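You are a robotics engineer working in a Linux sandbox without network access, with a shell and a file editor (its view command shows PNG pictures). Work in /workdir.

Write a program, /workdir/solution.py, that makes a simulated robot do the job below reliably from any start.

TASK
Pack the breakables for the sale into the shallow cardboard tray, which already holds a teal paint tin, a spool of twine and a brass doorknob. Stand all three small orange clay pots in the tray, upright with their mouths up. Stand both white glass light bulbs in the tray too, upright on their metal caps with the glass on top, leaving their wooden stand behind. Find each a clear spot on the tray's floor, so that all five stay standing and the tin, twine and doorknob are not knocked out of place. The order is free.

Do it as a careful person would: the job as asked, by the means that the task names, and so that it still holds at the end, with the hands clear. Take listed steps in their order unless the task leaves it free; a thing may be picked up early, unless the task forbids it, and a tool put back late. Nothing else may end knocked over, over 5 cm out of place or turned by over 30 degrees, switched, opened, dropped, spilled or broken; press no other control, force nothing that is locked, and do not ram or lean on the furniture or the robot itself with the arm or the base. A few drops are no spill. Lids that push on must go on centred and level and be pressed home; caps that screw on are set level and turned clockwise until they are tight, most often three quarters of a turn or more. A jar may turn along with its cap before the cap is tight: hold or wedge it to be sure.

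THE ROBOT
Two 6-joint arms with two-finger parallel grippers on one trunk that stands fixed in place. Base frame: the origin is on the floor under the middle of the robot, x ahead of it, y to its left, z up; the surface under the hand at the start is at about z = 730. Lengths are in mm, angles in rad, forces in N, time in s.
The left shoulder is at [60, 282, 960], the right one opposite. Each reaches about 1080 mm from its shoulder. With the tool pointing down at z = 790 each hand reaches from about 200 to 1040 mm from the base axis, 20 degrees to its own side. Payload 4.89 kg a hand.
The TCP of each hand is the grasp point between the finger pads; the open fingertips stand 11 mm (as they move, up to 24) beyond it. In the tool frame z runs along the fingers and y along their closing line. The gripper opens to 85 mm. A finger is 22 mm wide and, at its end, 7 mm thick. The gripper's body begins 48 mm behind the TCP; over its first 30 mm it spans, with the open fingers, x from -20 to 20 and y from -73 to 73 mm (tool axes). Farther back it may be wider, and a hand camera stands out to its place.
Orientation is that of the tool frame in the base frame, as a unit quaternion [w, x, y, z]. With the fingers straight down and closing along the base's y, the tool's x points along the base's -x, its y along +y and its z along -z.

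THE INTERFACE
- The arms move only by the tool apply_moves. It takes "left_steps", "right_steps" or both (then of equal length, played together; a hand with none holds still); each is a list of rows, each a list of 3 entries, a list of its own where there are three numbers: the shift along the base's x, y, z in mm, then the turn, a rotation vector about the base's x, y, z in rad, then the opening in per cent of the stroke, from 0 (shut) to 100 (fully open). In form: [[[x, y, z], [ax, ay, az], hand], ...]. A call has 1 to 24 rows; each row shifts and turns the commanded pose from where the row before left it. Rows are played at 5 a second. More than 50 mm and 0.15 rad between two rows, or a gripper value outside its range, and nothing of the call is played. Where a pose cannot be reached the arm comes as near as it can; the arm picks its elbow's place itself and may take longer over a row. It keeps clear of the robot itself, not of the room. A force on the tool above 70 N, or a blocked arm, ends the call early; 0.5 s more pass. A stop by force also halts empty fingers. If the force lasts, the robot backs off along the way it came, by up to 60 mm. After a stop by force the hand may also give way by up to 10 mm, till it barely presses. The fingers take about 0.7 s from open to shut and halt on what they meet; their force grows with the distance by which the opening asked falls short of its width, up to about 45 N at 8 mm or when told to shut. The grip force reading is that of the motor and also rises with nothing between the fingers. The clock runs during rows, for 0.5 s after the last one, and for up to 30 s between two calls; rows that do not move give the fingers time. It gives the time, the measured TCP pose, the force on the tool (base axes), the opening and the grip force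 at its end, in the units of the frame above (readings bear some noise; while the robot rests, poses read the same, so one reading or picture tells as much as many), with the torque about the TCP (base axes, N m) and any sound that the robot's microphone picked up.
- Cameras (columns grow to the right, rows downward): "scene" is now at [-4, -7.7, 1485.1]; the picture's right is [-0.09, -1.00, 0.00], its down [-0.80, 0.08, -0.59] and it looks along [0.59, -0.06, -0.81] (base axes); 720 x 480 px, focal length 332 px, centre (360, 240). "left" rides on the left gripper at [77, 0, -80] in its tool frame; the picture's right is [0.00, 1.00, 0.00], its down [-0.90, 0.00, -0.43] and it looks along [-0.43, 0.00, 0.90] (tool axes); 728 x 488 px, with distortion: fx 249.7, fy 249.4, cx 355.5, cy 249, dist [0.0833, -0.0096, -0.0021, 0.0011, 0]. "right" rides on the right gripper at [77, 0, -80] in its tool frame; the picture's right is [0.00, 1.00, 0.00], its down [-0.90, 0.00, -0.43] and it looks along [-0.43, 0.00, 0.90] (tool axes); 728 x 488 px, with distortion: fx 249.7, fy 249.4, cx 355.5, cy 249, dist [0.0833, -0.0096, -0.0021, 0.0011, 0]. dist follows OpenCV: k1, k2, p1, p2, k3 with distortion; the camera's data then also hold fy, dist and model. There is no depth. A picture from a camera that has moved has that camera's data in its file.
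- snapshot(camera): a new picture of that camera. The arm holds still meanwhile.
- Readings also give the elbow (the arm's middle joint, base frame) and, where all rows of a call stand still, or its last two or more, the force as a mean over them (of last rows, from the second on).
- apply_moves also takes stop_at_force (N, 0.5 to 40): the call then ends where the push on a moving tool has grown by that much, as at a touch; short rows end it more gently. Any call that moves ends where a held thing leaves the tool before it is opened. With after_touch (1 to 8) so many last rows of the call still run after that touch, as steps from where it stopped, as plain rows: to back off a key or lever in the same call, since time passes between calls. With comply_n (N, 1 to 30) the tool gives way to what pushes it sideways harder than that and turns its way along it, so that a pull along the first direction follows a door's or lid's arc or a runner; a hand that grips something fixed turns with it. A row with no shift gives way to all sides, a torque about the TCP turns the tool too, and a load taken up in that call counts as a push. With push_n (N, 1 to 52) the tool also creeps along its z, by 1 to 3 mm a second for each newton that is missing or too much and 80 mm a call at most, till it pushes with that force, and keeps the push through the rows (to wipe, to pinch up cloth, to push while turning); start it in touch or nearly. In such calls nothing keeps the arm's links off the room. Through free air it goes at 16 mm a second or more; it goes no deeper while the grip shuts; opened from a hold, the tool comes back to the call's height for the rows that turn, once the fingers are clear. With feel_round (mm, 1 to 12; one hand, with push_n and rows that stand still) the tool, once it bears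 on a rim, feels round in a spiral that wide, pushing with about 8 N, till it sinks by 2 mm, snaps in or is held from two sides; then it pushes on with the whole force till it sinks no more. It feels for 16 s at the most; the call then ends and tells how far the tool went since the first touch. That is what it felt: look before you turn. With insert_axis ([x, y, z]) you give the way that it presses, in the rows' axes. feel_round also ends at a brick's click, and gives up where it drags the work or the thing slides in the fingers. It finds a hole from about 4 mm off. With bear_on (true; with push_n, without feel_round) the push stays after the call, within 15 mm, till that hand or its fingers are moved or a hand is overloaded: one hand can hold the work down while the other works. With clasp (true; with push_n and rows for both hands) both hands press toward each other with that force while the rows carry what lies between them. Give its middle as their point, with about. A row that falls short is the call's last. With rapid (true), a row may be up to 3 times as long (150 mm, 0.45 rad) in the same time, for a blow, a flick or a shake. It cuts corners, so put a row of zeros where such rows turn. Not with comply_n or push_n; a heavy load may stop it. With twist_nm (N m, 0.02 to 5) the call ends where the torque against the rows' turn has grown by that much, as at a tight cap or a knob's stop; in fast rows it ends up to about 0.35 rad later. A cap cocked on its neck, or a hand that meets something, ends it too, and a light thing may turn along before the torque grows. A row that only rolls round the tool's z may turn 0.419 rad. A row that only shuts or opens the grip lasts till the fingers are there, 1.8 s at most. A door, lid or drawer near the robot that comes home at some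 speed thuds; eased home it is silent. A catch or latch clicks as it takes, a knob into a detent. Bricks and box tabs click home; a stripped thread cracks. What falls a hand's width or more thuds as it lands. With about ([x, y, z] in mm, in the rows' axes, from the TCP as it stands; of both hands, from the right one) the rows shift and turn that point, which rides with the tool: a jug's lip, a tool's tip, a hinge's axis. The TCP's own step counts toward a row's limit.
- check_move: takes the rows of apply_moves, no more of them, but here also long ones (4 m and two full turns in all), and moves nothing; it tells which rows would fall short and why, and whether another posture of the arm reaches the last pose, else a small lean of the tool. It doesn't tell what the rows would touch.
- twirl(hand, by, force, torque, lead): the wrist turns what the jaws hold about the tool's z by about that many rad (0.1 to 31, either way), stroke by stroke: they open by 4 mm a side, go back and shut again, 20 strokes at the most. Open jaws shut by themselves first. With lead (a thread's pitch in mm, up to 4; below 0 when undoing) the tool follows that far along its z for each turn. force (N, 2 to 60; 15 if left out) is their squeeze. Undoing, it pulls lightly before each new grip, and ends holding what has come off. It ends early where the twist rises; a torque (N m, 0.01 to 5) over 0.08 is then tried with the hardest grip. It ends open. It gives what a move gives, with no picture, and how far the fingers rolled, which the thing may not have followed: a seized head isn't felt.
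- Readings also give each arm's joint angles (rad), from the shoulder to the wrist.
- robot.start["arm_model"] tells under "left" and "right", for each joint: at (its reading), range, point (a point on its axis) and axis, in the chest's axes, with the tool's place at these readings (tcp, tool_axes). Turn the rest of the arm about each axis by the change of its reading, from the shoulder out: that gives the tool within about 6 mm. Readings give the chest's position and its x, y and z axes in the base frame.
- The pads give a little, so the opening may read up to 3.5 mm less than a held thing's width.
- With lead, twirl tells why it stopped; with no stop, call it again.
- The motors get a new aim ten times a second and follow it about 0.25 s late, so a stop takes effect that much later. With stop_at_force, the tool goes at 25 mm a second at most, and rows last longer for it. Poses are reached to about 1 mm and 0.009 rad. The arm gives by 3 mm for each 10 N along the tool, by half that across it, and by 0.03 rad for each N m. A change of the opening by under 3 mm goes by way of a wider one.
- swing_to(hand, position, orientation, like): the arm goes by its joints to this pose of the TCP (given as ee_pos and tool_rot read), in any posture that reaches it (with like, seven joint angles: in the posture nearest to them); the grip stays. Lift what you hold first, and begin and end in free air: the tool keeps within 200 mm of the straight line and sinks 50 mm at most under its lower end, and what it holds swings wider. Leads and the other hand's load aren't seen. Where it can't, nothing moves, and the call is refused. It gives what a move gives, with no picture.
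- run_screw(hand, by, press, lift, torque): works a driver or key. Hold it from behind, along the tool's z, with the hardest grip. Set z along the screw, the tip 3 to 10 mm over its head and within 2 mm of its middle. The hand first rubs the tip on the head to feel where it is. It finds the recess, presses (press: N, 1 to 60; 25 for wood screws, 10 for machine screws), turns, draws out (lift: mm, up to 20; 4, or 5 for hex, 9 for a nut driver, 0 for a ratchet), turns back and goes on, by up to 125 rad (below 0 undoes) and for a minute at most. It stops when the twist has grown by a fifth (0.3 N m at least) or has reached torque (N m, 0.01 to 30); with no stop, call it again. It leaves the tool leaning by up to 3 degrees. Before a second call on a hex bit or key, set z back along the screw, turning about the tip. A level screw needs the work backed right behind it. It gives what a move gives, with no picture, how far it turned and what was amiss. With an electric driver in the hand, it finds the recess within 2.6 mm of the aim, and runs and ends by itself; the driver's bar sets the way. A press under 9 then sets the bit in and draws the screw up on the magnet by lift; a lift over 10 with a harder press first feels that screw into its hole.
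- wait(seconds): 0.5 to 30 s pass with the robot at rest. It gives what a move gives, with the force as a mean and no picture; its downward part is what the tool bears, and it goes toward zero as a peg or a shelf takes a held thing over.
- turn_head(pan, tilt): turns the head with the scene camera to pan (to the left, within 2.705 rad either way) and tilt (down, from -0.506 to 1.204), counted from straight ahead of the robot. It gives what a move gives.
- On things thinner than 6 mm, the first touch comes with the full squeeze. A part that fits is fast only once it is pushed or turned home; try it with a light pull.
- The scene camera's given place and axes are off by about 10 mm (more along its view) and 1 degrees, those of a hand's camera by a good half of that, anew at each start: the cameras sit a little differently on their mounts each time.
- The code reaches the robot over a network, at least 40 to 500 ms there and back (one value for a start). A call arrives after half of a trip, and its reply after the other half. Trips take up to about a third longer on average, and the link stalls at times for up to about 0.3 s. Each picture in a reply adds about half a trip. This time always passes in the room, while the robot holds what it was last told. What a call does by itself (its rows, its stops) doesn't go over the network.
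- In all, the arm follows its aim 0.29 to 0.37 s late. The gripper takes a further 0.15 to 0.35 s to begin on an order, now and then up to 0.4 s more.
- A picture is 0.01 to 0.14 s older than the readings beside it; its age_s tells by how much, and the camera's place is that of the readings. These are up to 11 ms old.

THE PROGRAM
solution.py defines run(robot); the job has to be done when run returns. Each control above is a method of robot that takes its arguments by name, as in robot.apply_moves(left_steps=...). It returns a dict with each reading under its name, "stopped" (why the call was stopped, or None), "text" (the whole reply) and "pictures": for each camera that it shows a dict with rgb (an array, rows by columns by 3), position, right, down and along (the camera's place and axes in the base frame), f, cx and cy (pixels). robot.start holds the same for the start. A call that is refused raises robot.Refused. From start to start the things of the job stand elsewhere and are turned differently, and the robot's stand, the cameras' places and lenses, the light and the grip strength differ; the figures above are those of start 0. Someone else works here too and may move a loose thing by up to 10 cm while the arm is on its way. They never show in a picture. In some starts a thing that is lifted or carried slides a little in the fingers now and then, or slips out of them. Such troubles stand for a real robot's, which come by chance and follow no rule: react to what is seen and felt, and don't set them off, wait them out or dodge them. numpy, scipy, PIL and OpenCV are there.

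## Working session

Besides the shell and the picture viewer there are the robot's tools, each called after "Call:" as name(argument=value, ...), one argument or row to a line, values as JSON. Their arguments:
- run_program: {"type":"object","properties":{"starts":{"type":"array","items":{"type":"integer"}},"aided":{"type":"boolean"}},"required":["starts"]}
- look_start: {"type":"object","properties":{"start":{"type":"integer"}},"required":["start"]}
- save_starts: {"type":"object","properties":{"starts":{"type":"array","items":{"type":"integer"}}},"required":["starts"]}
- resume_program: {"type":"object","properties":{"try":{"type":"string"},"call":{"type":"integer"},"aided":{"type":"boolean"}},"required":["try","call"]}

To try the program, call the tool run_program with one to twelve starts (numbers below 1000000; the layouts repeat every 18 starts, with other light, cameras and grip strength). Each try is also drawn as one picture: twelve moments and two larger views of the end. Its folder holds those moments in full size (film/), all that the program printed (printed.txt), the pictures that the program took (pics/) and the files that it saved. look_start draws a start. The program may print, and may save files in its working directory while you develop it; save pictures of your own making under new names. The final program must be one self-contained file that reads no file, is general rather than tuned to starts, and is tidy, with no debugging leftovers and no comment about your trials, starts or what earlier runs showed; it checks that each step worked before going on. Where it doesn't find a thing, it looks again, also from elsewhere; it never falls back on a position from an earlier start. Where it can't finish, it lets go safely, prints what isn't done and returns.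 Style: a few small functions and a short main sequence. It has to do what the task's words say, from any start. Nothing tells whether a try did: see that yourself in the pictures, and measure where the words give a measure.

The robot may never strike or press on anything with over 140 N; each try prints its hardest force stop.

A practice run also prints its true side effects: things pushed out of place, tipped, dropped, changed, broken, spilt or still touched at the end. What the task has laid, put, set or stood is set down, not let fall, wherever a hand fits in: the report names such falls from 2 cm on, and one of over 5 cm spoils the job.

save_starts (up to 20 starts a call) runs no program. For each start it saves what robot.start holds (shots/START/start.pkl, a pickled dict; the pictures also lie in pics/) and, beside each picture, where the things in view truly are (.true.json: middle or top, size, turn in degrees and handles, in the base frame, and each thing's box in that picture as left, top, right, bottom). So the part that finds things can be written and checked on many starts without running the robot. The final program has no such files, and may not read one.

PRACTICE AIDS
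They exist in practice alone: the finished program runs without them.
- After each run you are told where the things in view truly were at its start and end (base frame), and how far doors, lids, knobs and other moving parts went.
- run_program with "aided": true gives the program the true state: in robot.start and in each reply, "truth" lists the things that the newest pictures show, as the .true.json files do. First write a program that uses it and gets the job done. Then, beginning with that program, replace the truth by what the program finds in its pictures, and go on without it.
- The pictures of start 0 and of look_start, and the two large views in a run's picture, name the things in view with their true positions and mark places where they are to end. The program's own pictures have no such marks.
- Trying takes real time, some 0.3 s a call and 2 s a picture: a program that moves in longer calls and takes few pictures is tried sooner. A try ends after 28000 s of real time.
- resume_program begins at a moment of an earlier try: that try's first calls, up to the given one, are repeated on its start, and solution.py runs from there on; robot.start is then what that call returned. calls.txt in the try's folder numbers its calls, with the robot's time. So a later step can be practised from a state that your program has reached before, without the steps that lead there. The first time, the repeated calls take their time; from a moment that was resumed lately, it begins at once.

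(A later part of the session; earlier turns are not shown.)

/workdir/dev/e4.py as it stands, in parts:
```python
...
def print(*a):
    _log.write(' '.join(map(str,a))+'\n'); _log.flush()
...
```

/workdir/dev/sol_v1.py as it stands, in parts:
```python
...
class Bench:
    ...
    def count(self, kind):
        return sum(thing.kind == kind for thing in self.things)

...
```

Call:
run_program(
  starts=[101,202,303,404,505,606,707,808,909,1010,1111,1212],
)

```text
start 101: the program ran to its end; ended at 314 s after 173 calls; force stops 0; side effects: none; picture: runs/024_start101/film.png
truly, at the start (base frame, mm): clay pot middle [393.0, -410.0, 765.0], turned 100.0 degrees; cob tray top [475.0, -100.0, 734.0], turned -90.0 degrees; clay pot middle [389.0, 278.0, 765.0], turned 34.0 degrees; clay pot middle [434.0, 412.0, 765.0], turned -160.0 degrees; light bulb middle [900.0, 20.0, 788.0], turned -90.0 degrees; light bulb middle [900.0, -60.0, 788.0], turned -90.0 degrees; enamel tin middle [543.0, -225.0, 783.0], turned 180.0 degrees; twine spool middle [400.0, -235.0, 764.0], turned 180.0 degrees; brass doorknob middle [467.0, -240.0, 764.0], turned 180.0 degrees; cob tray middle [475.0, -100.0, 757.0], turned -90.0 degrees; long screwdriver middle [659.0, -111.0, 742.0], turned -85.0 degrees; right screw middle [720.0, 225.0, 806.0], slid to 0.0 (shut 0.0, open 24.0); sale ticket middle [650.0, 70.0, 731.0], turned -92.0 degrees; screw block middle [720.0, 280.0, 760.0], turned -90.0 degrees; chair leg middle [625.0, -440.0, 750.0], turned -90.0 degrees; chair rail middle [710.0, -441.0, 742.0], turned 176.0 degrees
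truly, at the end (base frame, mm): clay pot middle [461.0, -159.0, 769.0], turned -157.0 degrees; cob tray top [475.0, -100.0, 734.0], turned -90.0 degrees; clay pot middle [442.0, 26.0, 769.0], turned -1.0 degrees; clay pot middle [420.0, -67.0, 769.0], turned 162.0 degrees; light bulb middle [538.0, -1.0, 784.0], turned -90.0 degrees; light bulb middle [538.0, -92.0, 784.0], turned -93.0 degrees; enamel tin middle [543.0, -225.0, 783.0], turned 180.0 degrees; twine spool middle [400.0, -235.0, 764.0], turned 180.0 degrees; brass doorknob middle [467.0, -240.0, 764.0], turned 180.0 degrees; chair leg middle [625.0, -440.0, 750.0], turned -90.0 degrees; cash box key middle [674.0, 660.0, 838.0], turned 180.0 degrees; sold stamp middle [640.0, 570.0, 769.0], turned -100.0 degrees; cash box lock middle [674.0, 660.0, 820.0], turned to 0.0 degrees (shut 0.0, open 90.0); left screw middle [720.0, 335.0, 806.0], slid to 0.0 (shut 0.0, open 24.0); chair rail middle [710.0, -441.0, 742.0], turned 176.0 degrees; earth strap middle [670.0, -650.0, 737.0], turned -95.0 degrees
truly, parts that move: right screw slides from 0 (shut) to 24 (open) mm: 0 at the start, 0 to 0 on the way, 0 at the end; left screw slides from 0 (shut) to 24 (open) mm: 0 at the start, 0 to 0 on the way, 0 at the end; cash box lock turns from 0 (shut) to 90 (open) degrees: 0 at the start, 0 to 0 on the way, 0 at the end; spring scale pan slides from 0 (shut) to 24 (open) mm: 0.1 at the start, 0.1 to 0.1 on the way, 0.1 at the end; cell tester probe slides from 0 (shut) to 22 (open) mm: -0 at the start, -0 to -0 on the way, -0 at the end; bulb tester test key slides from 0 (shut) to 4 (open) mm: -0 at the start, -0 to -0 on the way, -0 at the end
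Done: 3 of 3 pots seen standing in the tray.
Done: 2 of 2 bulbs seen standing in the tray.

start 202: the program ran to its end; ended at 286 s after 176 calls; force stops 0; side effects: none; picture: runs/024_start202/film.png
truly, at the start (base frame, mm): clay pot middle [424.0, -469.0, 765.0], turned 166.0 degrees; cob tray top [475.0, -100.0, 734.0], turned -90.0 degrees; clay pot middle [566.0, 243.0, 765.0], turned 92.0 degrees; clay pot middle [505.0, 379.0, 765.0], turned -108.0 degrees; light bulb middle [900.0, 20.0, 788.0], turned -90.0 degrees; light bulb middle [900.0, -60.0, 788.0], turned -90.0 degrees; enamel tin middle [543.0, -225.0, 783.0], turned 180.0 degrees; twine spool middle [400.0, -235.0, 764.0], turned 180.0 degrees; brass doorknob middle [467.0, -240.0, 764.0], turned 180.0 degrees; right screw middle [720.0, 225.0, 806.0], slid to 0.0 (shut 0.0, open 24.0); left screw middle [720.0, 335.0, 806.0], slid to 0.0 (shut 0.0, open 24.0); chair leg middle [625.0, -440.0, 750.0], turned -90.0 degrees; cob tray middle [475.0, -100.0, 757.0], turned -90.0 degrees; screw block middle [720.0, 280.0, 760.0], turned -90.0 degrees; sale ticket middle [650.0, 70.0, 731.0], turned -92.0 degrees; long screwdriver middle [659.0, -111.0, 742.0], turned -85.0 degrees
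truly, at the end (base frame, mm): clay pot middle [467.0, -156.0, 769.0], turned -97.0 degrees; cob tray top [475.0, -100.0, 734.0], turned -90.0 degrees; clay pot middle [446.0, 27.0, 769.0], turned 56.0 degrees; clay pot middle [414.0, -77.0, 769.0], turned -133.0 degrees; light bulb middle [544.0, 0.0, 784.0], turned -99.0 degrees; light bulb middle [538.0, -89.0, 784.0], turned -71.0 degrees; enamel tin middle [543.0, -225.0, 783.0], turned 180.0 degrees; twine spool middle [400.0, -235.0, 764.0], turned 180.0 degrees; brass doorknob middle [467.0, -240.0, 764.0], turned 180.0 degrees; chair leg middle [625.0, -440.0, 750.0], turned -90.0 degrees; cash box key middle [674.0, 660.0, 838.0], turned 180.0 degrees; sold stamp middle [640.0, 570.0, 769.0], turned -100.0 degrees; cash box lock middle [674.0, 660.0, 820.0], turned to 0.0 degrees (shut 0.0, open 90.0); left screw middle [720.0, 335.0, 806.0], slid to 0.0 (shut 0.0, open 24.0); chair rail middle [710.0, -441.0, 742.0], turned 176.0 degrees; earth strap middle [670.0, -650.0, 737.0], turned -95.0 degrees
truly, parts that move: right screw slides from 0 (shut) to 24 (open) mm: 0 at the start, 0 to 0 on the way, 0 at the end; left screw slides from 0 (shut) to 24 (open) mm: 0 at the start, 0 to 0 on the way, 0 at the end; cash box lock turns from 0 (shut) to 90 (open) degrees: 0 at the start, 0 to 0 on the way, 0 at the end; spring scale pan slides from 0 (shut) to 24 (open) mm: 0.1 at the start, 0.1 to 0.1 on the way, 0.1 at the end; cell tester probe slides from 0 (shut) to 22 (open) mm: -0 at the start, -0 to -0 on the way, -0 at the end; bulb tester test key slides from 0 (shut) to 4 (open) mm: -0 at the start, -0 to -0 on the way, -0 at the end
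Done: 3 of 3 pots seen standing in the tray.
Done: 2 of 2 bulbs seen standing in the tray.

start 303: the program ran to its end; ended at 293 s after 187 calls; force stops 0; side effects: none; picture: runs/024_start303/film.png
truly, at the start (base frame, mm): clay pot middle [428.0, -357.0, 765.0], turned -6.0 degrees; cob tray top [525.0, -50.0, 734.0], turned -90.0 degrees; clay pot middle [429.0, 245.0, 765.0], turned -133.0 degrees; clay pot middle [452.0, 482.0, 765.0], turned -137.0 degrees; light bulb middle [950.0, 70.0, 788.0], turned -90.0 degrees; light bulb middle [950.0, -10.0, 788.0], turned -90.0 degrees; enamel tin middle [593.0, -175.0, 783.0], turned 180.0 degrees; twine spool middle [450.0, -185.0, 764.0], turned 180.0 degrees; brass doorknob middle [517.0, -190.0, 764.0], turned 180.0 degrees; chair leg middle [675.0, -390.0, 750.0], turned -90.0 degrees; chair rail middle [760.0, -391.0, 742.0], turned 176.0 degrees; left screw middle [770.0, 385.0, 806.0], slid to 0.0 (shut 0.0, open 24.0); right screw middle [770.0, 275.0, 806.0], slid to 0.0 (shut 0.0, open 24.0); screw block middle [770.0, 330.0, 760.0], turned -90.0 degrees; iron weight middle [950.0, -250.0, 764.0], turned -90.0 degrees; long screwdriver middle [709.0, -61.0, 742.0], turned -85.0 degrees
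truly, at the end (base frame, mm): clay pot middle [515.0, -115.0, 769.0], turned 84.0 degrees; cob tray top [525.0, -50.0, 734.0], turned -90.0 degrees; clay pot middle [485.0, 70.0, 769.0], turned 178.0 degrees; clay pot middle [463.0, -28.0, 769.0], turned 172.0 degrees; light bulb middle [582.0, 55.0, 784.0], turned -90.0 degrees; light bulb middle [582.0, -35.0, 784.0], turned -80.0 degrees; enamel tin middle [593.0, -175.0, 783.0], turned 180.0 degrees; twine spool middle [450.0, -185.0, 764.0], turned 180.0 degrees; brass doorknob middle [517.0, -190.0, 764.0], turned 180.0 degrees; chair leg middle [675.0, -390.0, 750.0], turned -90.0 degrees; sold stamp middle [690.0, 620.0, 769.0], turned -100.0 degrees; left screw middle [770.0, 385.0, 806.0], slid to 0.0 (shut 0.0, open 24.0); earth strap middle [720.0, -600.0, 737.0], turned -95.0 degrees; chair rail middle [760.0, -391.0, 742.0], turned 176.0 degrees; right screw middle [770.0, 275.0, 806.0], slid to 0.0 (shut 0.0, open 24.0); screw block middle [770.0, 330.0, 760.0], turned -90.0 degrees
truly, parts that move: left screw slides from 0 (shut) to 24 (open) mm: 0 at the start, 0 to 0 on the way, 0 at the end; right screw slides from 0 (shut) to 24 (open) mm: 0 at the start, 0 to 0 on the way, 0 at the end; spring scale pan slides from 0 (shut) to 24 (open) mm: 0.1 at the start, 0.1 to 0.1 on the way, 0.1 at the end; cell tester probe slides from 0 (shut) to 22 (open) mm: -0 at the start, -0 to -0 on the way, -0 at the end; bulb tester test key slides from 0 (shut) to 4 (open) mm: -0 at the start, -0 to -0 on the way, -0 at the end
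Done: 3 of 3 pots seen standing in the tray.
Done: 2 of 2 bulbs seen standing in the tray.

start 404: the program ran to its end; ended at 238 s after 149 calls; force stops 0; side effects: none; picture: runs/024_start404/film.png
truly, at the start (base frame, mm): clay pot middle [527.0, -375.0, 765.0], turned 78.0 degrees; cob tray top [475.0, 0.0, 734.0], turned -90.0 degrees; clay pot middle [407.0, 389.0, 765.0], turned 27.0 degrees; clay pot middle [480.0, 522.0, 765.0], turned -24.0 degrees; light bulb middle [900.0, 120.0, 788.0], turned -90.0 degrees; light bulb middle [900.0, 40.0, 788.0], turned -90.0 degrees; enamel tin middle [543.0, -125.0, 783.0], turned 180.0 degrees; twine spool middle [400.0, -135.0, 764.0], turned 180.0 degrees; brass doorknob middle [467.0, -140.0, 764.0], turned 180.0 degrees; left screw middle [720.0, 435.0, 806.0], slid to 0.0 (shut 0.0, open 24.0); right screw middle [720.0, 325.0, 806.0], slid to 0.0 (shut 0.0, open 24.0); screw block middle [720.0, 380.0, 760.0], turned -90.0 degrees; dead battery box middle [760.0, 590.0, 767.0], turned -90.0 degrees; long screwdriver middle [659.0, -11.0, 742.0], turned -85.0 degrees; sold stamp middle [640.0, 670.0, 769.0], turned -100.0 degrees; chair rail middle [710.0, -341.0, 742.0], turned 176.0 degrees
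truly, at the end (base frame, mm): clay pot middle [465.0, -61.0, 769.0], turned 168.0 degrees; cob tray top [475.0, 0.0, 734.0], turned -90.0 degrees; clay pot middle [433.0, 115.0, 769.0], turned -32.0 degrees; clay pot middle [414.0, 20.0, 769.0], turned -84.0 degrees; light bulb middle [532.0, 110.0, 784.0], turned -86.0 degrees; light bulb middle [533.0, 20.0, 784.0], turned -112.0 degrees; enamel tin middle [543.0, -125.0, 783.0], turned 180.0 degrees; twine spool middle [400.0, -135.0, 764.0], turned 180.0 degrees; brass doorknob middle [467.0, -140.0, 764.0], turned 180.0 degrees; left screw middle [720.0, 435.0, 806.0], slid to 0.0 (shut 0.0, open 24.0); chair leg middle [625.0, -340.0, 750.0], turned -90.0 degrees; earth strap middle [670.0, -550.0, 737.0], turned -95.0 degrees; right screw middle [720.0, 325.0, 806.0], slid to 0.0 (shut 0.0, open 24.0); sold stamp middle [640.0, 670.0, 769.0], turned -100.0 degrees; screw block middle [720.0, 380.0, 760.0], turned -90.0 degrees; chair rail middle [710.0, -341.0, 742.0], turned 176.0 degrees
truly, parts that move: left screw slides from 0 (shut) to 24 (open) mm: 0 at the start, 0 to 0 on the way, 0 at the end; right screw slides from 0 (shut) to 24 (open) mm: 0 at the start, 0 to 0 on the way, 0 at the end; spring scale pan slides from 0 (shut) to 24 (open) mm: 0.1 at the start, 0.1 to 0.1 on the way, 0.1 at the end; cash box lock turns from 0 (shut) to 90 (open) degrees: 0 at the start, 0 to 0 on the way, 0 at the end; cell tester probe slides from 0 (shut) to 22 (open) mm: -0 at the start, -0 to -0 on the way, -0 at the end; bulb tester test key slides from 0 (shut) to 4 (open) mm: -0 at the start, -0 to -0 on the way, -0 at the end
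Done: 3 of 3 pots seen standing in the tray.
Done: 2 of 2 bulbs seen standing in the tray.

start 505: the program ran to its end; ended at 270 s after 153 calls; force stops 0; side effects: none; picture: runs/024_start505/film.png
truly, at the start (base frame, mm): clay pot middle [477.0, -471.0, 765.0], turned 106.0 degrees; cob tray top [475.0, -100.0, 734.0], turned -90.0 degrees; clay pot middle [353.0, 204.0, 765.0], turned -102.0 degrees; clay pot middle [563.0, 187.0, 765.0], turned 176.0 degrees; light bulb middle [900.0, 20.0, 788.0], turned -90.0 degrees; light bulb middle [900.0, -60.0, 788.0], turned -90.0 degrees; enamel tin middle [543.0, -225.0, 783.0], turned 180.0 degrees; twine spool middle [400.0, -235.0, 764.0], turned 180.0 degrees; brass doorknob middle [467.0, -240.0, 764.0], turned 180.0 degrees; chair leg middle [625.0, -440.0, 750.0], turned -90.0 degrees; chair rail middle [710.0, -441.0, 742.0], turned 176.0 degrees; right screw middle [720.0, 225.0, 806.0], slid to 0.0 (shut 0.0, open 24.0); sale ticket middle [650.0, 70.0, 731.0], turned -92.0 degrees; screw block middle [720.0, 280.0, 760.0], turned -90.0 degrees; earth strap middle [670.0, -650.0, 737.0], turned -95.0 degrees; iron weight middle [900.0, -300.0, 764.0], turned -90.0 degrees
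truly, at the end (base frame, mm): clay pot middle [461.0, -155.0, 769.0], turned -157.0 degrees; cob tray top [475.0, -100.0, 734.0], turned -90.0 degrees; clay pot middle [416.0, -69.0, 769.0], turned -119.0 degrees; clay pot middle [447.0, 21.0, 769.0], turned 137.0 degrees; light bulb middle [539.0, -5.0, 784.0], turned -90.0 degrees; light bulb middle [542.0, -93.0, 784.0], turned -66.0 degrees; enamel tin middle [543.0, -225.0, 783.0], turned 180.0 degrees; twine spool middle [400.0, -235.0, 764.0], turned 180.0 degrees; brass doorknob middle [467.0, -240.0, 764.0], turned 180.0 degrees; chair leg middle [625.0, -440.0, 750.0], turned -90.0 degrees; cash box key middle [674.0, 660.0, 838.0], turned 180.0 degrees; sold stamp middle [640.0, 570.0, 769.0], turned -100.0 degrees; cash box lock middle [674.0, 660.0, 820.0], turned to 0.0 degrees (shut 0.0, open 90.0); left screw middle [720.0, 335.0, 806.0], slid to 0.0 (shut 0.0, open 24.0); chair rail middle [710.0, -441.0, 742.0], turned 176.0 degrees; earth strap middle [670.0, -650.0, 737.0], turned -95.0 degrees
truly, parts that move: right screw slides from 0 (shut) to 24 (open) mm: 0 at the start, 0 to 0 on the way, 0 at the end; left screw slides from 0 (shut) to 24 (open) mm: 0 at the start, 0 to 0 on the way, 0 at the end; cash box lock turns from 0 (shut) to 90 (open) degrees: 0 at the start, 0 to 0 on the way, 0 at the end; spring scale pan slides from 0 (shut) to 24 (open) mm: 0.1 at the start, 0.1 to 0.1 on the way, 0.1 at the end; cell tester probe slides from 0 (shut) to 22 (open) mm: -0 at the start, -0 to -0 on the way, -0 at the end; bulb tester test key slides from 0 (shut) to 4 (open) mm: -0 at the start, -0 to -0 on the way, -0 at the end
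Done: 3 of 3 pots seen standing in the tray.
Done: 2 of 2 bulbs seen standing in the tray.

start 606: the program ran to its end; ended at 253 s after 150 calls; force stops 0; side effects: none; picture: runs/024_start606/film.png
truly, at the start (base frame, mm): clay pot middle [367.0, -411.0, 765.0], turned -64.0 degrees; cob tray top [475.0, -100.0, 734.0], turned -90.0 degrees; clay pot middle [365.0, 273.0, 765.0], turned -77.0 degrees; clay pot middle [591.0, 468.0, 765.0], turned 66.0 degrees; light bulb middle [900.0, 20.0, 788.0], turned -90.0 degrees; light bulb middle [900.0, -60.0, 788.0], turned -90.0 degrees; enamel tin middle [543.0, -225.0, 783.0], turned 180.0 degrees; twine spool middle [400.0, -235.0, 764.0], turned 180.0 degrees; brass doorknob middle [467.0, -240.0, 764.0], turned 180.0 degrees; long screwdriver middle [659.0, -111.0, 742.0], turned -85.0 degrees; right screw middle [720.0, 225.0, 806.0], slid to 0.0 (shut 0.0, open 24.0); left screw middle [720.0, 335.0, 806.0], slid to 0.0 (shut 0.0, open 24.0); chair leg middle [625.0, -440.0, 750.0], turned -90.0 degrees; cob tray middle [475.0, -100.0, 757.0], turned -90.0 degrees; chair rail middle [710.0, -441.0, 742.0], turned 176.0 degrees; screw block middle [720.0, 280.0, 760.0], turned -90.0 degrees
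truly, at the end (base frame, mm): clay pot middle [470.0, -165.0, 769.0], turned 30.0 degrees; cob tray top [475.0, -100.0, 734.0], turned -90.0 degrees; clay pot middle [437.0, 21.0, 769.0], turned -117.0 degrees; clay pot middle [415.0, -81.0, 769.0], turned 11.0 degrees; light bulb middle [540.0, 8.0, 784.0], turned -91.0 degrees; light bulb middle [531.0, -83.0, 784.0], turned -80.0 degrees; enamel tin middle [543.0, -225.0, 783.0], turned 180.0 degrees; twine spool middle [400.0, -235.0, 764.0], turned 180.0 degrees; brass doorknob middle [467.0, -240.0, 764.0], turned 180.0 degrees; chair leg middle [625.0, -440.0, 750.0], turned -90.0 degrees; cash box key middle [674.0, 660.0, 838.0], turned 180.0 degrees; sold stamp middle [640.0, 570.0, 769.0], turned -100.0 degrees; cash box lock middle [674.0, 660.0, 820.0], turned to 0.0 degrees (shut 0.0, open 90.0); left screw middle [720.0, 335.0, 806.0], slid to 0.0 (shut 0.0, open 24.0); chair rail middle [710.0, -441.0, 742.0], turned 176.0 degrees; earth strap middle [670.0, -650.0, 737.0], turned -95.0 degrees
truly, parts that move: right screw slides from 0 (shut) to 24 (open) mm: 0 at the start, 0 to 0 on the way, 0 at the end; left screw slides from 0 (shut) to 24 (open) mm: 0 at the start, 0 to 0 on the way, 0 at the end; cash box lock turns from 0 (shut) to 90 (open) degrees: 0 at the start, 0 to 0 on the way, 0 at the end; spring scale pan slides from 0 (shut) to 24 (open) mm: 0.1 at the start, 0.1 to 0.1 on the way, 0.1 at the end; cell tester probe slides from 0 (shut) to 22 (open) mm: -0 at the start, -0 to -0 on the way, -0 at the end; bulb tester test key slides from 0 (shut) to 4 (open) mm: -0 at the start, -0 to -0 on the way, -0 at the end
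Done: 3 of 3 pots seen standing in the tray.
Done: 2 of 2 bulbs seen standing in the tray.

start 707: the program ran to its end; ended at 269 s after 150 calls; force stops 0; side effects: none; picture: runs/024_start707/film.png
truly, at the start (base frame, mm): clay pot middle [420.0, -313.0, 765.0], turned -28.0 degrees; cob tray top [475.0, -50.0, 734.0], turned -90.0 degrees; clay pot middle [352.0, 375.0, 765.0], turned -3.0 degrees; clay pot middle [506.0, 500.0, 765.0], turned -44.0 degrees; light bulb middle [900.0, 70.0, 788.0], turned -90.0 degrees; light bulb middle [900.0, -10.0, 788.0], turned -90.0 degrees; enamel tin middle [543.0, -175.0, 783.0], turned 180.0 degrees; twine spool middle [400.0, -185.0, 764.0], turned 180.0 degrees; brass doorknob middle [467.0, -190.0, 764.0], turned 180.0 degrees; right screw middle [720.0, 275.0, 806.0], slid to 0.0 (shut 0.0, open 24.0); long screwdriver middle [659.0, -61.0, 742.0], turned -85.0 degrees; left screw middle [720.0, 385.0, 806.0], slid to 0.0 (shut 0.0, open 24.0); chair leg middle [625.0, -390.0, 750.0], turned -90.0 degrees; chair rail middle [710.0, -391.0, 742.0], turned 176.0 degrees; iron weight middle [900.0, -180.0, 759.0], turned -90.0 degrees; iron weight middle [900.0, -250.0, 764.0], turned -90.0 degrees
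truly, at the end (base frame, mm): clay pot middle [465.0, -110.0, 769.0], turned 53.0 degrees; cob tray top [475.0, -50.0, 734.0], turned -90.0 degrees; clay pot middle [442.0, 72.0, 769.0], turned -63.0 degrees; clay pot middle [415.0, -22.0, 769.0], turned -24.0 degrees; light bulb middle [537.0, 55.0, 784.0], turned -80.0 degrees; light bulb middle [536.0, -35.0, 784.0], turned -70.0 degrees; enamel tin middle [543.0, -175.0, 783.0], turned 180.0 degrees; twine spool middle [400.0, -185.0, 764.0], turned 180.0 degrees; brass doorknob middle [467.0, -190.0, 764.0], turned 180.0 degrees; chair leg middle [625.0, -390.0, 750.0], turned -90.0 degrees; left screw middle [720.0, 385.0, 806.0], slid to 0.0 (shut 0.0, open 24.0); sold stamp middle [640.0, 620.0, 769.0], turned -100.0 degrees; cash box key middle [674.0, 710.0, 838.0], turned 180.0 degrees; earth strap middle [670.0, -600.0, 737.0], turned -95.0 degrees; cash box lock middle [674.0, 710.0, 820.0], turned to 0.0 degrees (shut 0.0, open 90.0); chair rail middle [710.0, -391.0, 742.0], turned 176.0 degrees
truly, parts that move: right screw slides from 0 (shut) to 24 (open) mm: 0 at the start, 0 to 0 on the way, 0 at the end; left screw slides from 0 (shut) to 24 (open) mm: 0 at the start, 0 to 0 on the way, 0 at the end; cash box lock turns from 0 (shut) to 90 (open) degrees: 0 at the start, 0 to 0 on the way, 0 at the end; spring scale pan slides from 0 (shut) to 24 (open) mm: 0.1 at the start, 0.1 to 0.1 on the way, 0.1 at the end; cell tester probe slides from 0 (shut) to 22 (open) mm: -0 at the start, -0 to -0 on the way, -0 at the end; bulb tester test key slides from 0 (shut) to 4 (open) mm: -0 at the start, -0 to -0 on the way, -0 at the end
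Done: 3 of 3 pots seen standing in the tray.
Done: 2 of 2 bulbs seen standing in the tray.

start 808: the program ran to its end; ended at 239 s after 150 calls; force stops 0; side effects: none; picture: runs/024_start808/film.png
truly, at the start (base frame, mm): clay pot middle [456.0, -432.0, 765.0], turned -106.0 degrees; cob tray top [575.0, -50.0, 734.0], turned -90.0 degrees; clay pot middle [461.0, 240.0, 765.0], turned 144.0 degrees; clay pot middle [597.0, 496.0, 765.0], turned -81.0 degrees; light bulb middle [1000.0, 70.0, 788.0], turned -90.0 degrees; light bulb middle [1000.0, -10.0, 788.0], turned -90.0 degrees; enamel tin middle [643.0, -175.0, 783.0], turned 180.0 degrees; twine spool middle [500.0, -185.0, 764.0], turned 180.0 degrees; brass doorknob middle [567.0, -190.0, 764.0], turned 180.0 degrees; chair leg middle [725.0, -390.0, 750.0], turned -90.0 degrees; chair rail middle [810.0, -391.0, 742.0], turned 176.0 degrees; long screwdriver middle [759.0, -61.0, 742.0], turned -85.0 degrees; cob tray middle [575.0, -50.0, 757.0], turned -90.0 degrees; right screw middle [820.0, 275.0, 806.0], slid to 0.0 (shut 0.0, open 24.0); iron weight middle [1000.0, -250.0, 764.0], turned -90.0 degrees; iron weight middle [1000.0, -180.0, 759.0], turned -90.0 degrees
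truly, at the end (base frame, mm): clay pot middle [563.0, -109.0, 769.0], turned -6.0 degrees; cob tray top [575.0, -50.0, 734.0], turned -90.0 degrees; clay pot middle [540.0, 73.0, 769.0], turned 104.0 degrees; clay pot middle [514.0, -25.0, 769.0], turned -141.0 degrees; light bulb middle [636.0, 56.0, 784.0], turned -80.0 degrees; light bulb middle [637.0, -36.0, 784.0], turned -80.0 degrees; enamel tin middle [643.0, -175.0, 783.0], turned 180.0 degrees; twine spool middle [500.0, -185.0, 764.0], turned 180.0 degrees; brass doorknob middle [567.0, -190.0, 764.0], turned 180.0 degrees; chair leg middle [725.0, -390.0, 750.0], turned -90.0 degrees; sold stamp middle [740.0, 620.0, 769.0], turned -100.0 degrees; earth strap middle [770.0, -600.0, 737.0], turned -95.0 degrees; chair rail middle [810.0, -391.0, 742.0], turned 176.0 degrees
truly, parts that move: right screw slides from 0 (shut) to 24 (open) mm: 0 at the start, 0 to 0 on the way, 0 at the end; left screw slides from 0 (shut) to 24 (open) mm: 0 at the start, 0 to 0 on the way, 0 at the end; cash box handle turns from 0 (shut) to 90 (open) degrees: -0 at the start, -0 to -0 on the way, -0 at the end; cash box lid turns from 0 (shut) to 108 (open) degrees: -0 at the start, -0 to -0 on the way, -0 at the end; cell tester probe slides from 0 (shut) to 22 (open) mm: -0 at the start, -0 to -0 on the way, -0 at the end; bulb tester test key slides from 0 (shut) to 4 (open) mm: -0 at the start, -0 to -0 on the way, -0 at the end; spring scale pan slides from 0 (shut) to 24 (open) mm: 0.1 at the start, 0.1 to 0.1 on the way, 0.1 at the end
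Done: 3 of 3 pots seen standing in the tray.
Done: 2 of 2 bulbs seen standing in the tray.

start 909: the program ran to its end; ended at 287 s after 149 calls; force stops 0; side effects: none; picture: runs/024_start909/film.png
truly, at the start (base frame, mm): clay pot middle [525.0, -343.0, 765.0], turned -48.0 degrees; cob tray top [475.0, -50.0, 734.0], turned -90.0 degrees; clay pot middle [391.0, 291.0, 765.0], turned 147.0 degrees; clay pot middle [534.0, 373.0, 765.0], turned -49.0 degrees; light bulb middle [900.0, 70.0, 788.0], turned -90.0 degrees; light bulb middle [900.0, -10.0, 788.0], turned -90.0 degrees; enamel tin middle [543.0, -175.0, 783.0], turned 180.0 degrees; twine spool middle [400.0, -185.0, 764.0], turned 180.0 degrees; brass doorknob middle [467.0, -190.0, 764.0], turned 180.0 degrees; right screw middle [720.0, 275.0, 806.0], slid to 0.0 (shut 0.0, open 24.0); left screw middle [720.0, 385.0, 806.0], slid to 0.0 (shut 0.0, open 24.0); screw block middle [720.0, 330.0, 760.0], turned -90.0 degrees; cob tray middle [475.0, -50.0, 757.0], turned -90.0 degrees; long screwdriver middle [659.0, -61.0, 742.0], turned -85.0 degrees; sale ticket middle [650.0, 120.0, 731.0], turned -92.0 degrees; chair leg middle [625.0, -390.0, 750.0], turned -90.0 degrees
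truly, at the end (base frame, mm): clay pot middle [463.0, -108.0, 769.0], turned 41.0 degrees; cob tray top [475.0, -50.0, 734.0], turned -90.0 degrees; clay pot middle [442.0, 71.0, 769.0], turned 108.0 degrees; clay pot middle [417.0, -20.0, 769.0], turned -89.0 degrees; light bulb middle [539.0, 50.0, 784.0], turned -80.0 degrees; light bulb middle [539.0, -41.0, 784.0], turned -60.0 degrees; enamel tin middle [543.0, -175.0, 783.0], turned 180.0 degrees; twine spool middle [400.0, -185.0, 764.0], turned 180.0 degrees; brass doorknob middle [467.0, -190.0, 764.0], turned 180.0 degrees; chair leg middle [625.0, -390.0, 750.0], turned -90.0 degrees; left screw middle [720.0, 385.0, 806.0], slid to 0.0 (shut 0.0, open 24.0); sold stamp middle [640.0, 620.0, 769.0], turned -100.0 degrees; cash box key middle [674.0, 710.0, 838.0], turned 180.0 degrees; earth strap middle [670.0, -600.0, 737.0], turned -95.0 degrees; cash box lock middle [674.0, 710.0, 820.0], turned to 0.0 degrees (shut 0.0, open 90.0); chair rail middle [710.0, -391.0, 742.0], turned 176.0 degrees
truly, parts that move: right screw slides from 0 (shut) to 24 (open) mm: 0 at the start, 0 to 0 on the way, 0 at the end; left screw slides from 0 (shut) to 24 (open) mm: 0 at the start, 0 to 0 on the way, 0 at the end; spring scale pan slides from 0 (shut) to 24 (open) mm: 0.1 at the start, 0.1 to 0.1 on the way, 0.1 at the end; cell tester probe slides from 0 (shut) to 22 (open) mm: -0 at the start, -0 to -0 on the way, -0 at the end; bulb tester test key slides from 0 (shut) to 4 (open) mm: -0 at the start, -0 to -0 on the way, -0 at the end; cash box lock turns from 0 (shut) to 90 (open) degrees: 0 at the start, 0 to 0 on the way, 0 at the end
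Done: 3 of 3 pots seen standing in the tray.
Done: 2 of 2 bulbs seen standing in the tray.

start 1010: the program ran to its end; ended at 276 s after 153 calls; force stops 0; side effects: none; picture: runs/024_start1010/film.png
truly, at the start (base frame, mm): clay pot middle [533.0, -557.0, 765.0], turned -71.0 degrees; cob tray top [475.0, -100.0, 734.0], turned -90.0 degrees; clay pot middle [453.0, 244.0, 765.0], turned -27.0 degrees; clay pot middle [424.0, 424.0, 765.0], turned 145.0 degrees; light bulb middle [900.0, 20.0, 788.0], turned -90.0 degrees; light bulb middle [900.0, -60.0, 788.0], turned -90.0 degrees; enamel tin middle [543.0, -225.0, 783.0], turned 180.0 degrees; twine spool middle [400.0, -235.0, 764.0], turned 180.0 degrees; brass doorknob middle [467.0, -240.0, 764.0], turned 180.0 degrees; left screw middle [720.0, 335.0, 806.0], slid to 0.0 (shut 0.0, open 24.0); right screw middle [720.0, 225.0, 806.0], slid to 0.0 (shut 0.0, open 24.0); screw block middle [720.0, 280.0, 760.0], turned -90.0 degrees; long screwdriver middle [659.0, -111.0, 742.0], turned -85.0 degrees; cob tray middle [475.0, -100.0, 757.0], turned -90.0 degrees; chair leg middle [625.0, -440.0, 750.0], turned -90.0 degrees; sale ticket middle [650.0, 70.0, 731.0], turned -92.0 degrees
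truly, at the end (base frame, mm): clay pot middle [470.0, -159.0, 769.0], turned -90.0 degrees; cob tray top [475.0, -100.0, 734.0], turned -90.0 degrees; clay pot middle [435.0, 21.0, 769.0], turned -67.0 degrees; clay pot middle [417.0, -76.0, 769.0], turned 96.0 degrees; light bulb middle [532.0, 16.0, 784.0], turned -94.0 degrees; light bulb middle [533.0, -77.0, 784.0], turned -85.0 degrees; enamel tin middle [543.0, -225.0, 783.0], turned 180.0 degrees; twine spool middle [400.0, -235.0, 764.0], turned 180.0 degrees; brass doorknob middle [467.0, -240.0, 764.0], turned 180.0 degrees; chair leg middle [625.0, -440.0, 750.0], turned -90.0 degrees; cash box key middle [674.0, 660.0, 838.0], turned 180.0 degrees; sold stamp middle [640.0, 570.0, 769.0], turned -100.0 degrees; cash box lock middle [674.0, 660.0, 820.0], turned to 0.0 degrees (shut 0.0, open 90.0); left screw middle [720.0, 335.0, 806.0], slid to 0.0 (shut 0.0, open 24.0); chair rail middle [710.0, -441.0, 742.0], turned 176.0 degrees; dead battery box middle [760.0, 490.0, 767.0], turned -90.0 degrees
truly, parts that move: left screw slides from 0 (shut) to 24 (open) mm: 0 at the start, 0 to 0 on the way, 0 at the end; right screw slides from 0 (shut) to 24 (open) mm: 0 at the start, 0 to 0 on the way, 0 at the end; cash box lock turns from 0 (shut) to 90 (open) degrees: 0 at the start, 0 to 0 on the way, 0 at the end; spring scale pan slides from 0 (shut) to 24 (open) mm: 0.1 at the start, 0.1 to 0.1 on the way, 0.1 at the end; cell tester probe slides from 0 (shut) to 22 (open) mm: -0 at the start, -0 to -0 on the way, -0 at the end; bulb tester test key slides from 0 (shut) to 4 (open) mm: -0 at the start, -0 to -0 on the way, -0 at the end
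Done: 3 of 3 pots seen standing in the tray.
Done: 2 of 2 bulbs seen standing in the tray.

start 1111: the program ran to its end; ended at 306 s after 151 calls; force stops 0; side effects: none; picture: runs/024_start1111/film.png
truly, at the start (base frame, mm): clay pot middle [444.0, -510.0, 765.0], turned 168.0 degrees; cob tray top [425.0, -50.0, 734.0], turned -90.0 degrees; clay pot middle [425.0, 302.0, 765.0], turned 46.0 degrees; clay pot middle [461.0, 545.0, 765.0], turned -24.0 degrees; light bulb middle [850.0, 70.0, 788.0], turned -90.0 degrees; light bulb middle [850.0, -10.0, 788.0], turned -90.0 degrees; enamel tin middle [493.0, -175.0, 783.0], turned 180.0 degrees; twine spool middle [350.0, -185.0, 764.0], turned 180.0 degrees; brass doorknob middle [417.0, -190.0, 764.0], turned 180.0 degrees; left screw middle [670.0, 385.0, 806.0], slid to 0.0 (shut 0.0, open 24.0); right screw middle [670.0, 275.0, 806.0], slid to 0.0 (shut 0.0, open 24.0); chair rail middle [660.0, -391.0, 742.0], turned 176.0 degrees; chair leg middle [575.0, -390.0, 750.0], turned -90.0 degrees; screw block middle [670.0, 330.0, 760.0], turned -90.0 degrees; iron weight middle [850.0, -250.0, 764.0], turned -90.0 degrees; iron weight middle [850.0, -180.0, 759.0], turned -90.0 degrees
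truly, at the end (base frame, mm): clay pot middle [415.0, -111.0, 769.0], turned -81.0 degrees; cob tray top [425.0, -50.0, 734.0], turned -90.0 degrees; clay pot middle [392.0, 71.0, 769.0], turned -4.0 degrees; clay pot middle [368.0, -25.0, 769.0], turned -93.0 degrees; light bulb middle [491.0, 50.0, 784.0], turned -90.0 degrees; light bulb middle [485.0, -39.0, 784.0], turned -70.0 degrees; enamel tin middle [493.0, -175.0, 783.0], turned 180.0 degrees; twine spool middle [350.0, -185.0, 764.0], turned 180.0 degrees; brass doorknob middle [417.0, -190.0, 764.0], turned 180.0 degrees; left screw middle [670.0, 385.0, 806.0], slid to 0.0 (shut 0.0, open 24.0); chair leg middle [575.0, -390.0, 750.0], turned -90.0 degrees; sold stamp middle [590.0, 620.0, 769.0], turned -100.0 degrees; cash box key middle [624.0, 710.0, 838.0], turned 180.0 degrees; cash box lock middle [624.0, 710.0, 820.0], turned to 0.0 degrees (shut 0.0, open 90.0); earth strap middle [620.0, -600.0, 737.0], turned -95.0 degrees; chair rail middle [660.0, -391.0, 742.0], turned 176.0 degrees
truly, parts that move: left screw slides from 0 (shut) to 24 (open) mm: 0 at the start, 0 to 0 on the way, 0 at the end; right screw slides from 0 (shut) to 24 (open) mm: 0 at the start, 0 to 0 on the way, 0 at the end; glue gun trigger slides from 0 (shut) to 12 (open) mm: -0 at the start, -0 to -0 on the way, -0 at the end; spring scale pan slides from 0 (shut) to 24 (open) mm: 0.1 at the start, 0.1 to 0.1 on the way, 0.1 at the end; cash box lock turns from 0 (shut) to 90 (open) degrees: 0 at the start, 0 to 0 on the way, 0 at the end; cash box handle turns from 0 (shut) to 90 (open) degrees: -0 at the start, -0 to -0 on the way, -0 at the end; cell tester probe slides from 0 (shut) to 22 (open) mm: -0 at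 the start, -0 to -0 on the way, -0 at the end; bulb tester test key slides from 0 (shut) to 4 (open) mm: -0 at the start, -0 to -0 on the way, -0 at the end
Done: 3 of 3 pots seen standing in the tray.
Done: 2 of 2 bulbs seen standing in the tray.

start 1212: the program ran to its end; ended at 298 s after 172 calls; force stops 0; side effects: none; picture: runs/024_start1212/film.png
truly, at the start (base frame, mm): clay pot middle [580.0, -553.0, 765.0], turned -42.0 degrees; cob tray top [525.0, -100.0, 734.0], turned -90.0 degrees; clay pot middle [508.0, 155.0, 765.0], turned 36.0 degrees; clay pot middle [658.0, 472.0, 765.0], turned 173.0 degrees; light bulb middle [950.0, 20.0, 788.0], turned -90.0 degrees; light bulb middle [950.0, -60.0, 788.0], turned -90.0 degrees; enamel tin middle [593.0, -225.0, 783.0], turned 180.0 degrees; twine spool middle [450.0, -235.0, 764.0], turned 180.0 degrees; brass doorknob middle [517.0, -240.0, 764.0], turned 180.0 degrees; cob tray middle [525.0, -100.0, 757.0], turned -90.0 degrees; left screw middle [770.0, 335.0, 806.0], slid to 0.0 (shut 0.0, open 24.0); right screw middle [770.0, 225.0, 806.0], slid to 0.0 (shut 0.0, open 24.0); chair leg middle [675.0, -440.0, 750.0], turned -90.0 degrees; long screwdriver middle [709.0, -111.0, 742.0], turned -85.0 degrees; screw block middle [770.0, 280.0, 760.0], turned -90.0 degrees; chair rail middle [760.0, -441.0, 742.0], turned 176.0 degrees
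truly, at the end (base frame, mm): clay pot middle [517.0, -159.0, 769.0], turned -6.0 degrees; cob tray top [525.0, -100.0, 734.0], turned -90.0 degrees; clay pot middle [490.0, 22.0, 769.0], turned 16.0 degrees; clay pot middle [470.0, -74.0, 769.0], turned 113.0 degrees; light bulb middle [589.0, 7.0, 784.0], turned -93.0 degrees; light bulb middle [587.0, -82.0, 784.0], turned -80.0 degrees; enamel tin middle [593.0, -225.0, 783.0], turned 180.0 degrees; twine spool middle [450.0, -235.0, 764.0], turned 180.0 degrees; brass doorknob middle [517.0, -240.0, 764.0], turned 180.0 degrees; chair leg middle [675.0, -440.0, 750.0], turned -90.0 degrees; sold stamp middle [690.0, 570.0, 769.0], turned -100.0 degrees; chair rail middle [760.0, -441.0, 742.0], turned 176.0 degrees; earth strap middle [720.0, -650.0, 737.0], turned -95.0 degrees; dead battery box middle [810.0, 490.0, 767.0], turned -90.0 degrees; screw block middle [770.0, 280.0, 760.0], turned -90.0 degrees
truly, parts that move: left screw slides from 0 (shut) to 24 (open) mm: 0 at the start, 0 to 0 on the way, 0 at the end; right screw slides from 0 (shut) to 24 (open) mm: 0 at the start, 0 to 0 on the way, 0 at the end; cash box lock turns from 0 (shut) to 90 (open) degrees: 0 at the start, 0 to 0 on the way, 0 at the end; spring scale pan slides from 0 (shut) to 24 (open) mm: 0.1 at the start, 0.1 to 0.1 on the way, 0.1 at the end; cash box handle turns from 0 (shut) to 90 (open) degrees: -0 at the start, -0 to -0 on the way, -0 at the end; cell tester probe slides from 0 (shut) to 22 (open) mm: -0 at the start, -0 to -0 on the way, -0 at the end; bulb tester test key slides from 0 (shut) to 4 (open) mm: -0 at the start, -0 to -0 on the way, -0 at the end
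Done: 3 of 3 pots seen standing in the tray.
Done: 2 of 2 bulbs seen standing in the tray.
```

```bash
cd /workdir && cat > dev/audit.py <<'EOF'
import sys, glob, os, json, numpy as np
from PIL import Image, ImageDraw
dirs = sorted(sum((glob.glob('runs/%s_start*' % p) for p in sys.argv[1:]), []), key=lambda d: int(d.split('start')[1]))
ends, odd = [], []
for d in dirs:
    calls = [l.split() for l in open(d + '/calls.txt')]
    kinds = ''.join(c[3][0] for c in calls)
    pics = sorted(f for f in glob.glob(d + '/pics/*.png') if not os.path.basename(f).startswith('000'))
    snaps = [i for i, k in enumerate(kinds) if k == 's']
    out = []
    for n, i in enumerate(snaps):
        if kinds[i-4:i] == 'caaa':      # the look before a grasp
            nxt = snaps[n+1] - i - 1
            out.append(nxt)
            if nxt < 11: odd.append((d, n, nxt, pics[n], pics[n+1]))
    print(d, len(calls), 'moves after each grasp look:', out, 'checks', kinds.count('c'))
    ends.append(pics[-1])
def sheet(files, out, cols, w, crop=None):
    ims = []
    for f in files:
        im = Image.open(f).convert('RGB').rotate(180)
        if crop: im = im.crop(crop)
        im = im.resize((w, int(w * im.height / im.width)), Image.LANCZOS)
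        ImageDraw.Draw(im).text((3, 3), f.split('/')[1][4:] + ' ' + f.split('/')[-1][:3], fill=(0, 255, 0))
        ims.append(im)
    h = ims[0].height
    W = Image.new('RGB', (w * cols, h * -(-len(ims) // cols)))
    for i, im in enumerate(ims): W.paste(im, (i % cols * w, i // cols * h))
    W.save(out)
sheet(ends, 'v.png', 6, 260, (140, 110, 600, 400))
if odd: sheet([o[3] for o in odd], 'v2.png', 5, 300)
EOF
python dev/audit.py 017 018 024
```

```text
runs/017_start39 172 moves after each grasp look: [5, 12, 12, 12, 13, 12] checks 18
runs/017_start40 151 moves after each grasp look: [13, 12, 12, 13, 12] checks 15
runs/017_start41 174 moves after each grasp look: [13, 5, 13, 12, 12, 13] checks 18
runs/017_start42 172 moves after each grasp look: [12, 12, 5, 12, 13, 12] checks 18
runs/017_start43 152 moves after each grasp look: [7, 13, 12, 13, 12] checks 15
runs/017_start44 175 moves after each grasp look: [9, 12, 12, 12, 13, 12] checks 18
runs/018_start45 151 moves after each grasp look: [13, 12, 12, 13, 12] checks 15
runs/018_start46 149 moves after each grasp look: [12, 12, 12, 12, 12] checks 15
runs/018_start47 162 moves after each grasp look: [14, 13, 13, 12, 12] checks 24
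runs/018_start48 151 moves after each grasp look: [12, 12, 13, 13, 12] checks 15
runs/018_start49 151 moves after each grasp look: [12, 12, 12, 13, 13] checks 15
runs/018_start50 171 moves after each grasp look: [12, 5, 12, 12, 13, 12] checks 18
runs/018_start51 150 moves after each grasp look: [12, 12, 12, 13, 12] checks 15
runs/018_start52 151 moves after each grasp look: [12, 12, 12, 13, 13] checks 15
runs/018_start53 173 moves after each grasp look: [12, 12, 5, 13, 12, 13] checks 18
runs/018_start54 153 moves after each grasp look: [13, 12, 13, 13, 13] checks 15
runs/018_start55 259 moves after each grasp look: [10, 10, 11, 13, 5, 12, 13, 13] checks 27
runs/018_start56 152 moves after each grasp look: [14, 12, 12, 13, 12] checks 15
runs/024_start101 173 moves after each grasp look: [5, 12, 12, 13, 12, 13] checks 18
runs/024_start202 176 moves after each grasp look: [13, 12, 9, 12, 12, 12] checks 18
runs/024_start303 187 moves after each grasp look: [13, 14, 12, 13, 13, 12] checks 22
runs/024_start404 149 moves after each grasp look: [12, 12, 12, 13, 12] checks 15
runs/024_start505 153 moves after each grasp look: [12, 13, 13, 12, 13] checks 16
runs/024_start606 150 moves after each grasp look: [12, 12, 12, 13, 12] checks 15
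runs/024_start707 150 moves after each grasp look: [12, 12, 12, 12, 13] checks 15
runs/024_start808 150 moves after each grasp look: [12, 12, 12, 12, 13] checks 15
runs/024_start909 149 moves after each grasp look: [12, 12, 12, 12, 12] checks 15
runs/024_start1010 153 moves after each grasp look: [13, 13, 13, 13, 12] checks 15
runs/024_start1111 151 moves after each grasp look: [13, 12, 12, 13, 12] checks 15
runs/024_start1212 172 moves after each grasp look: [5, 12, 12, 12, 13, 12] checks 18
```

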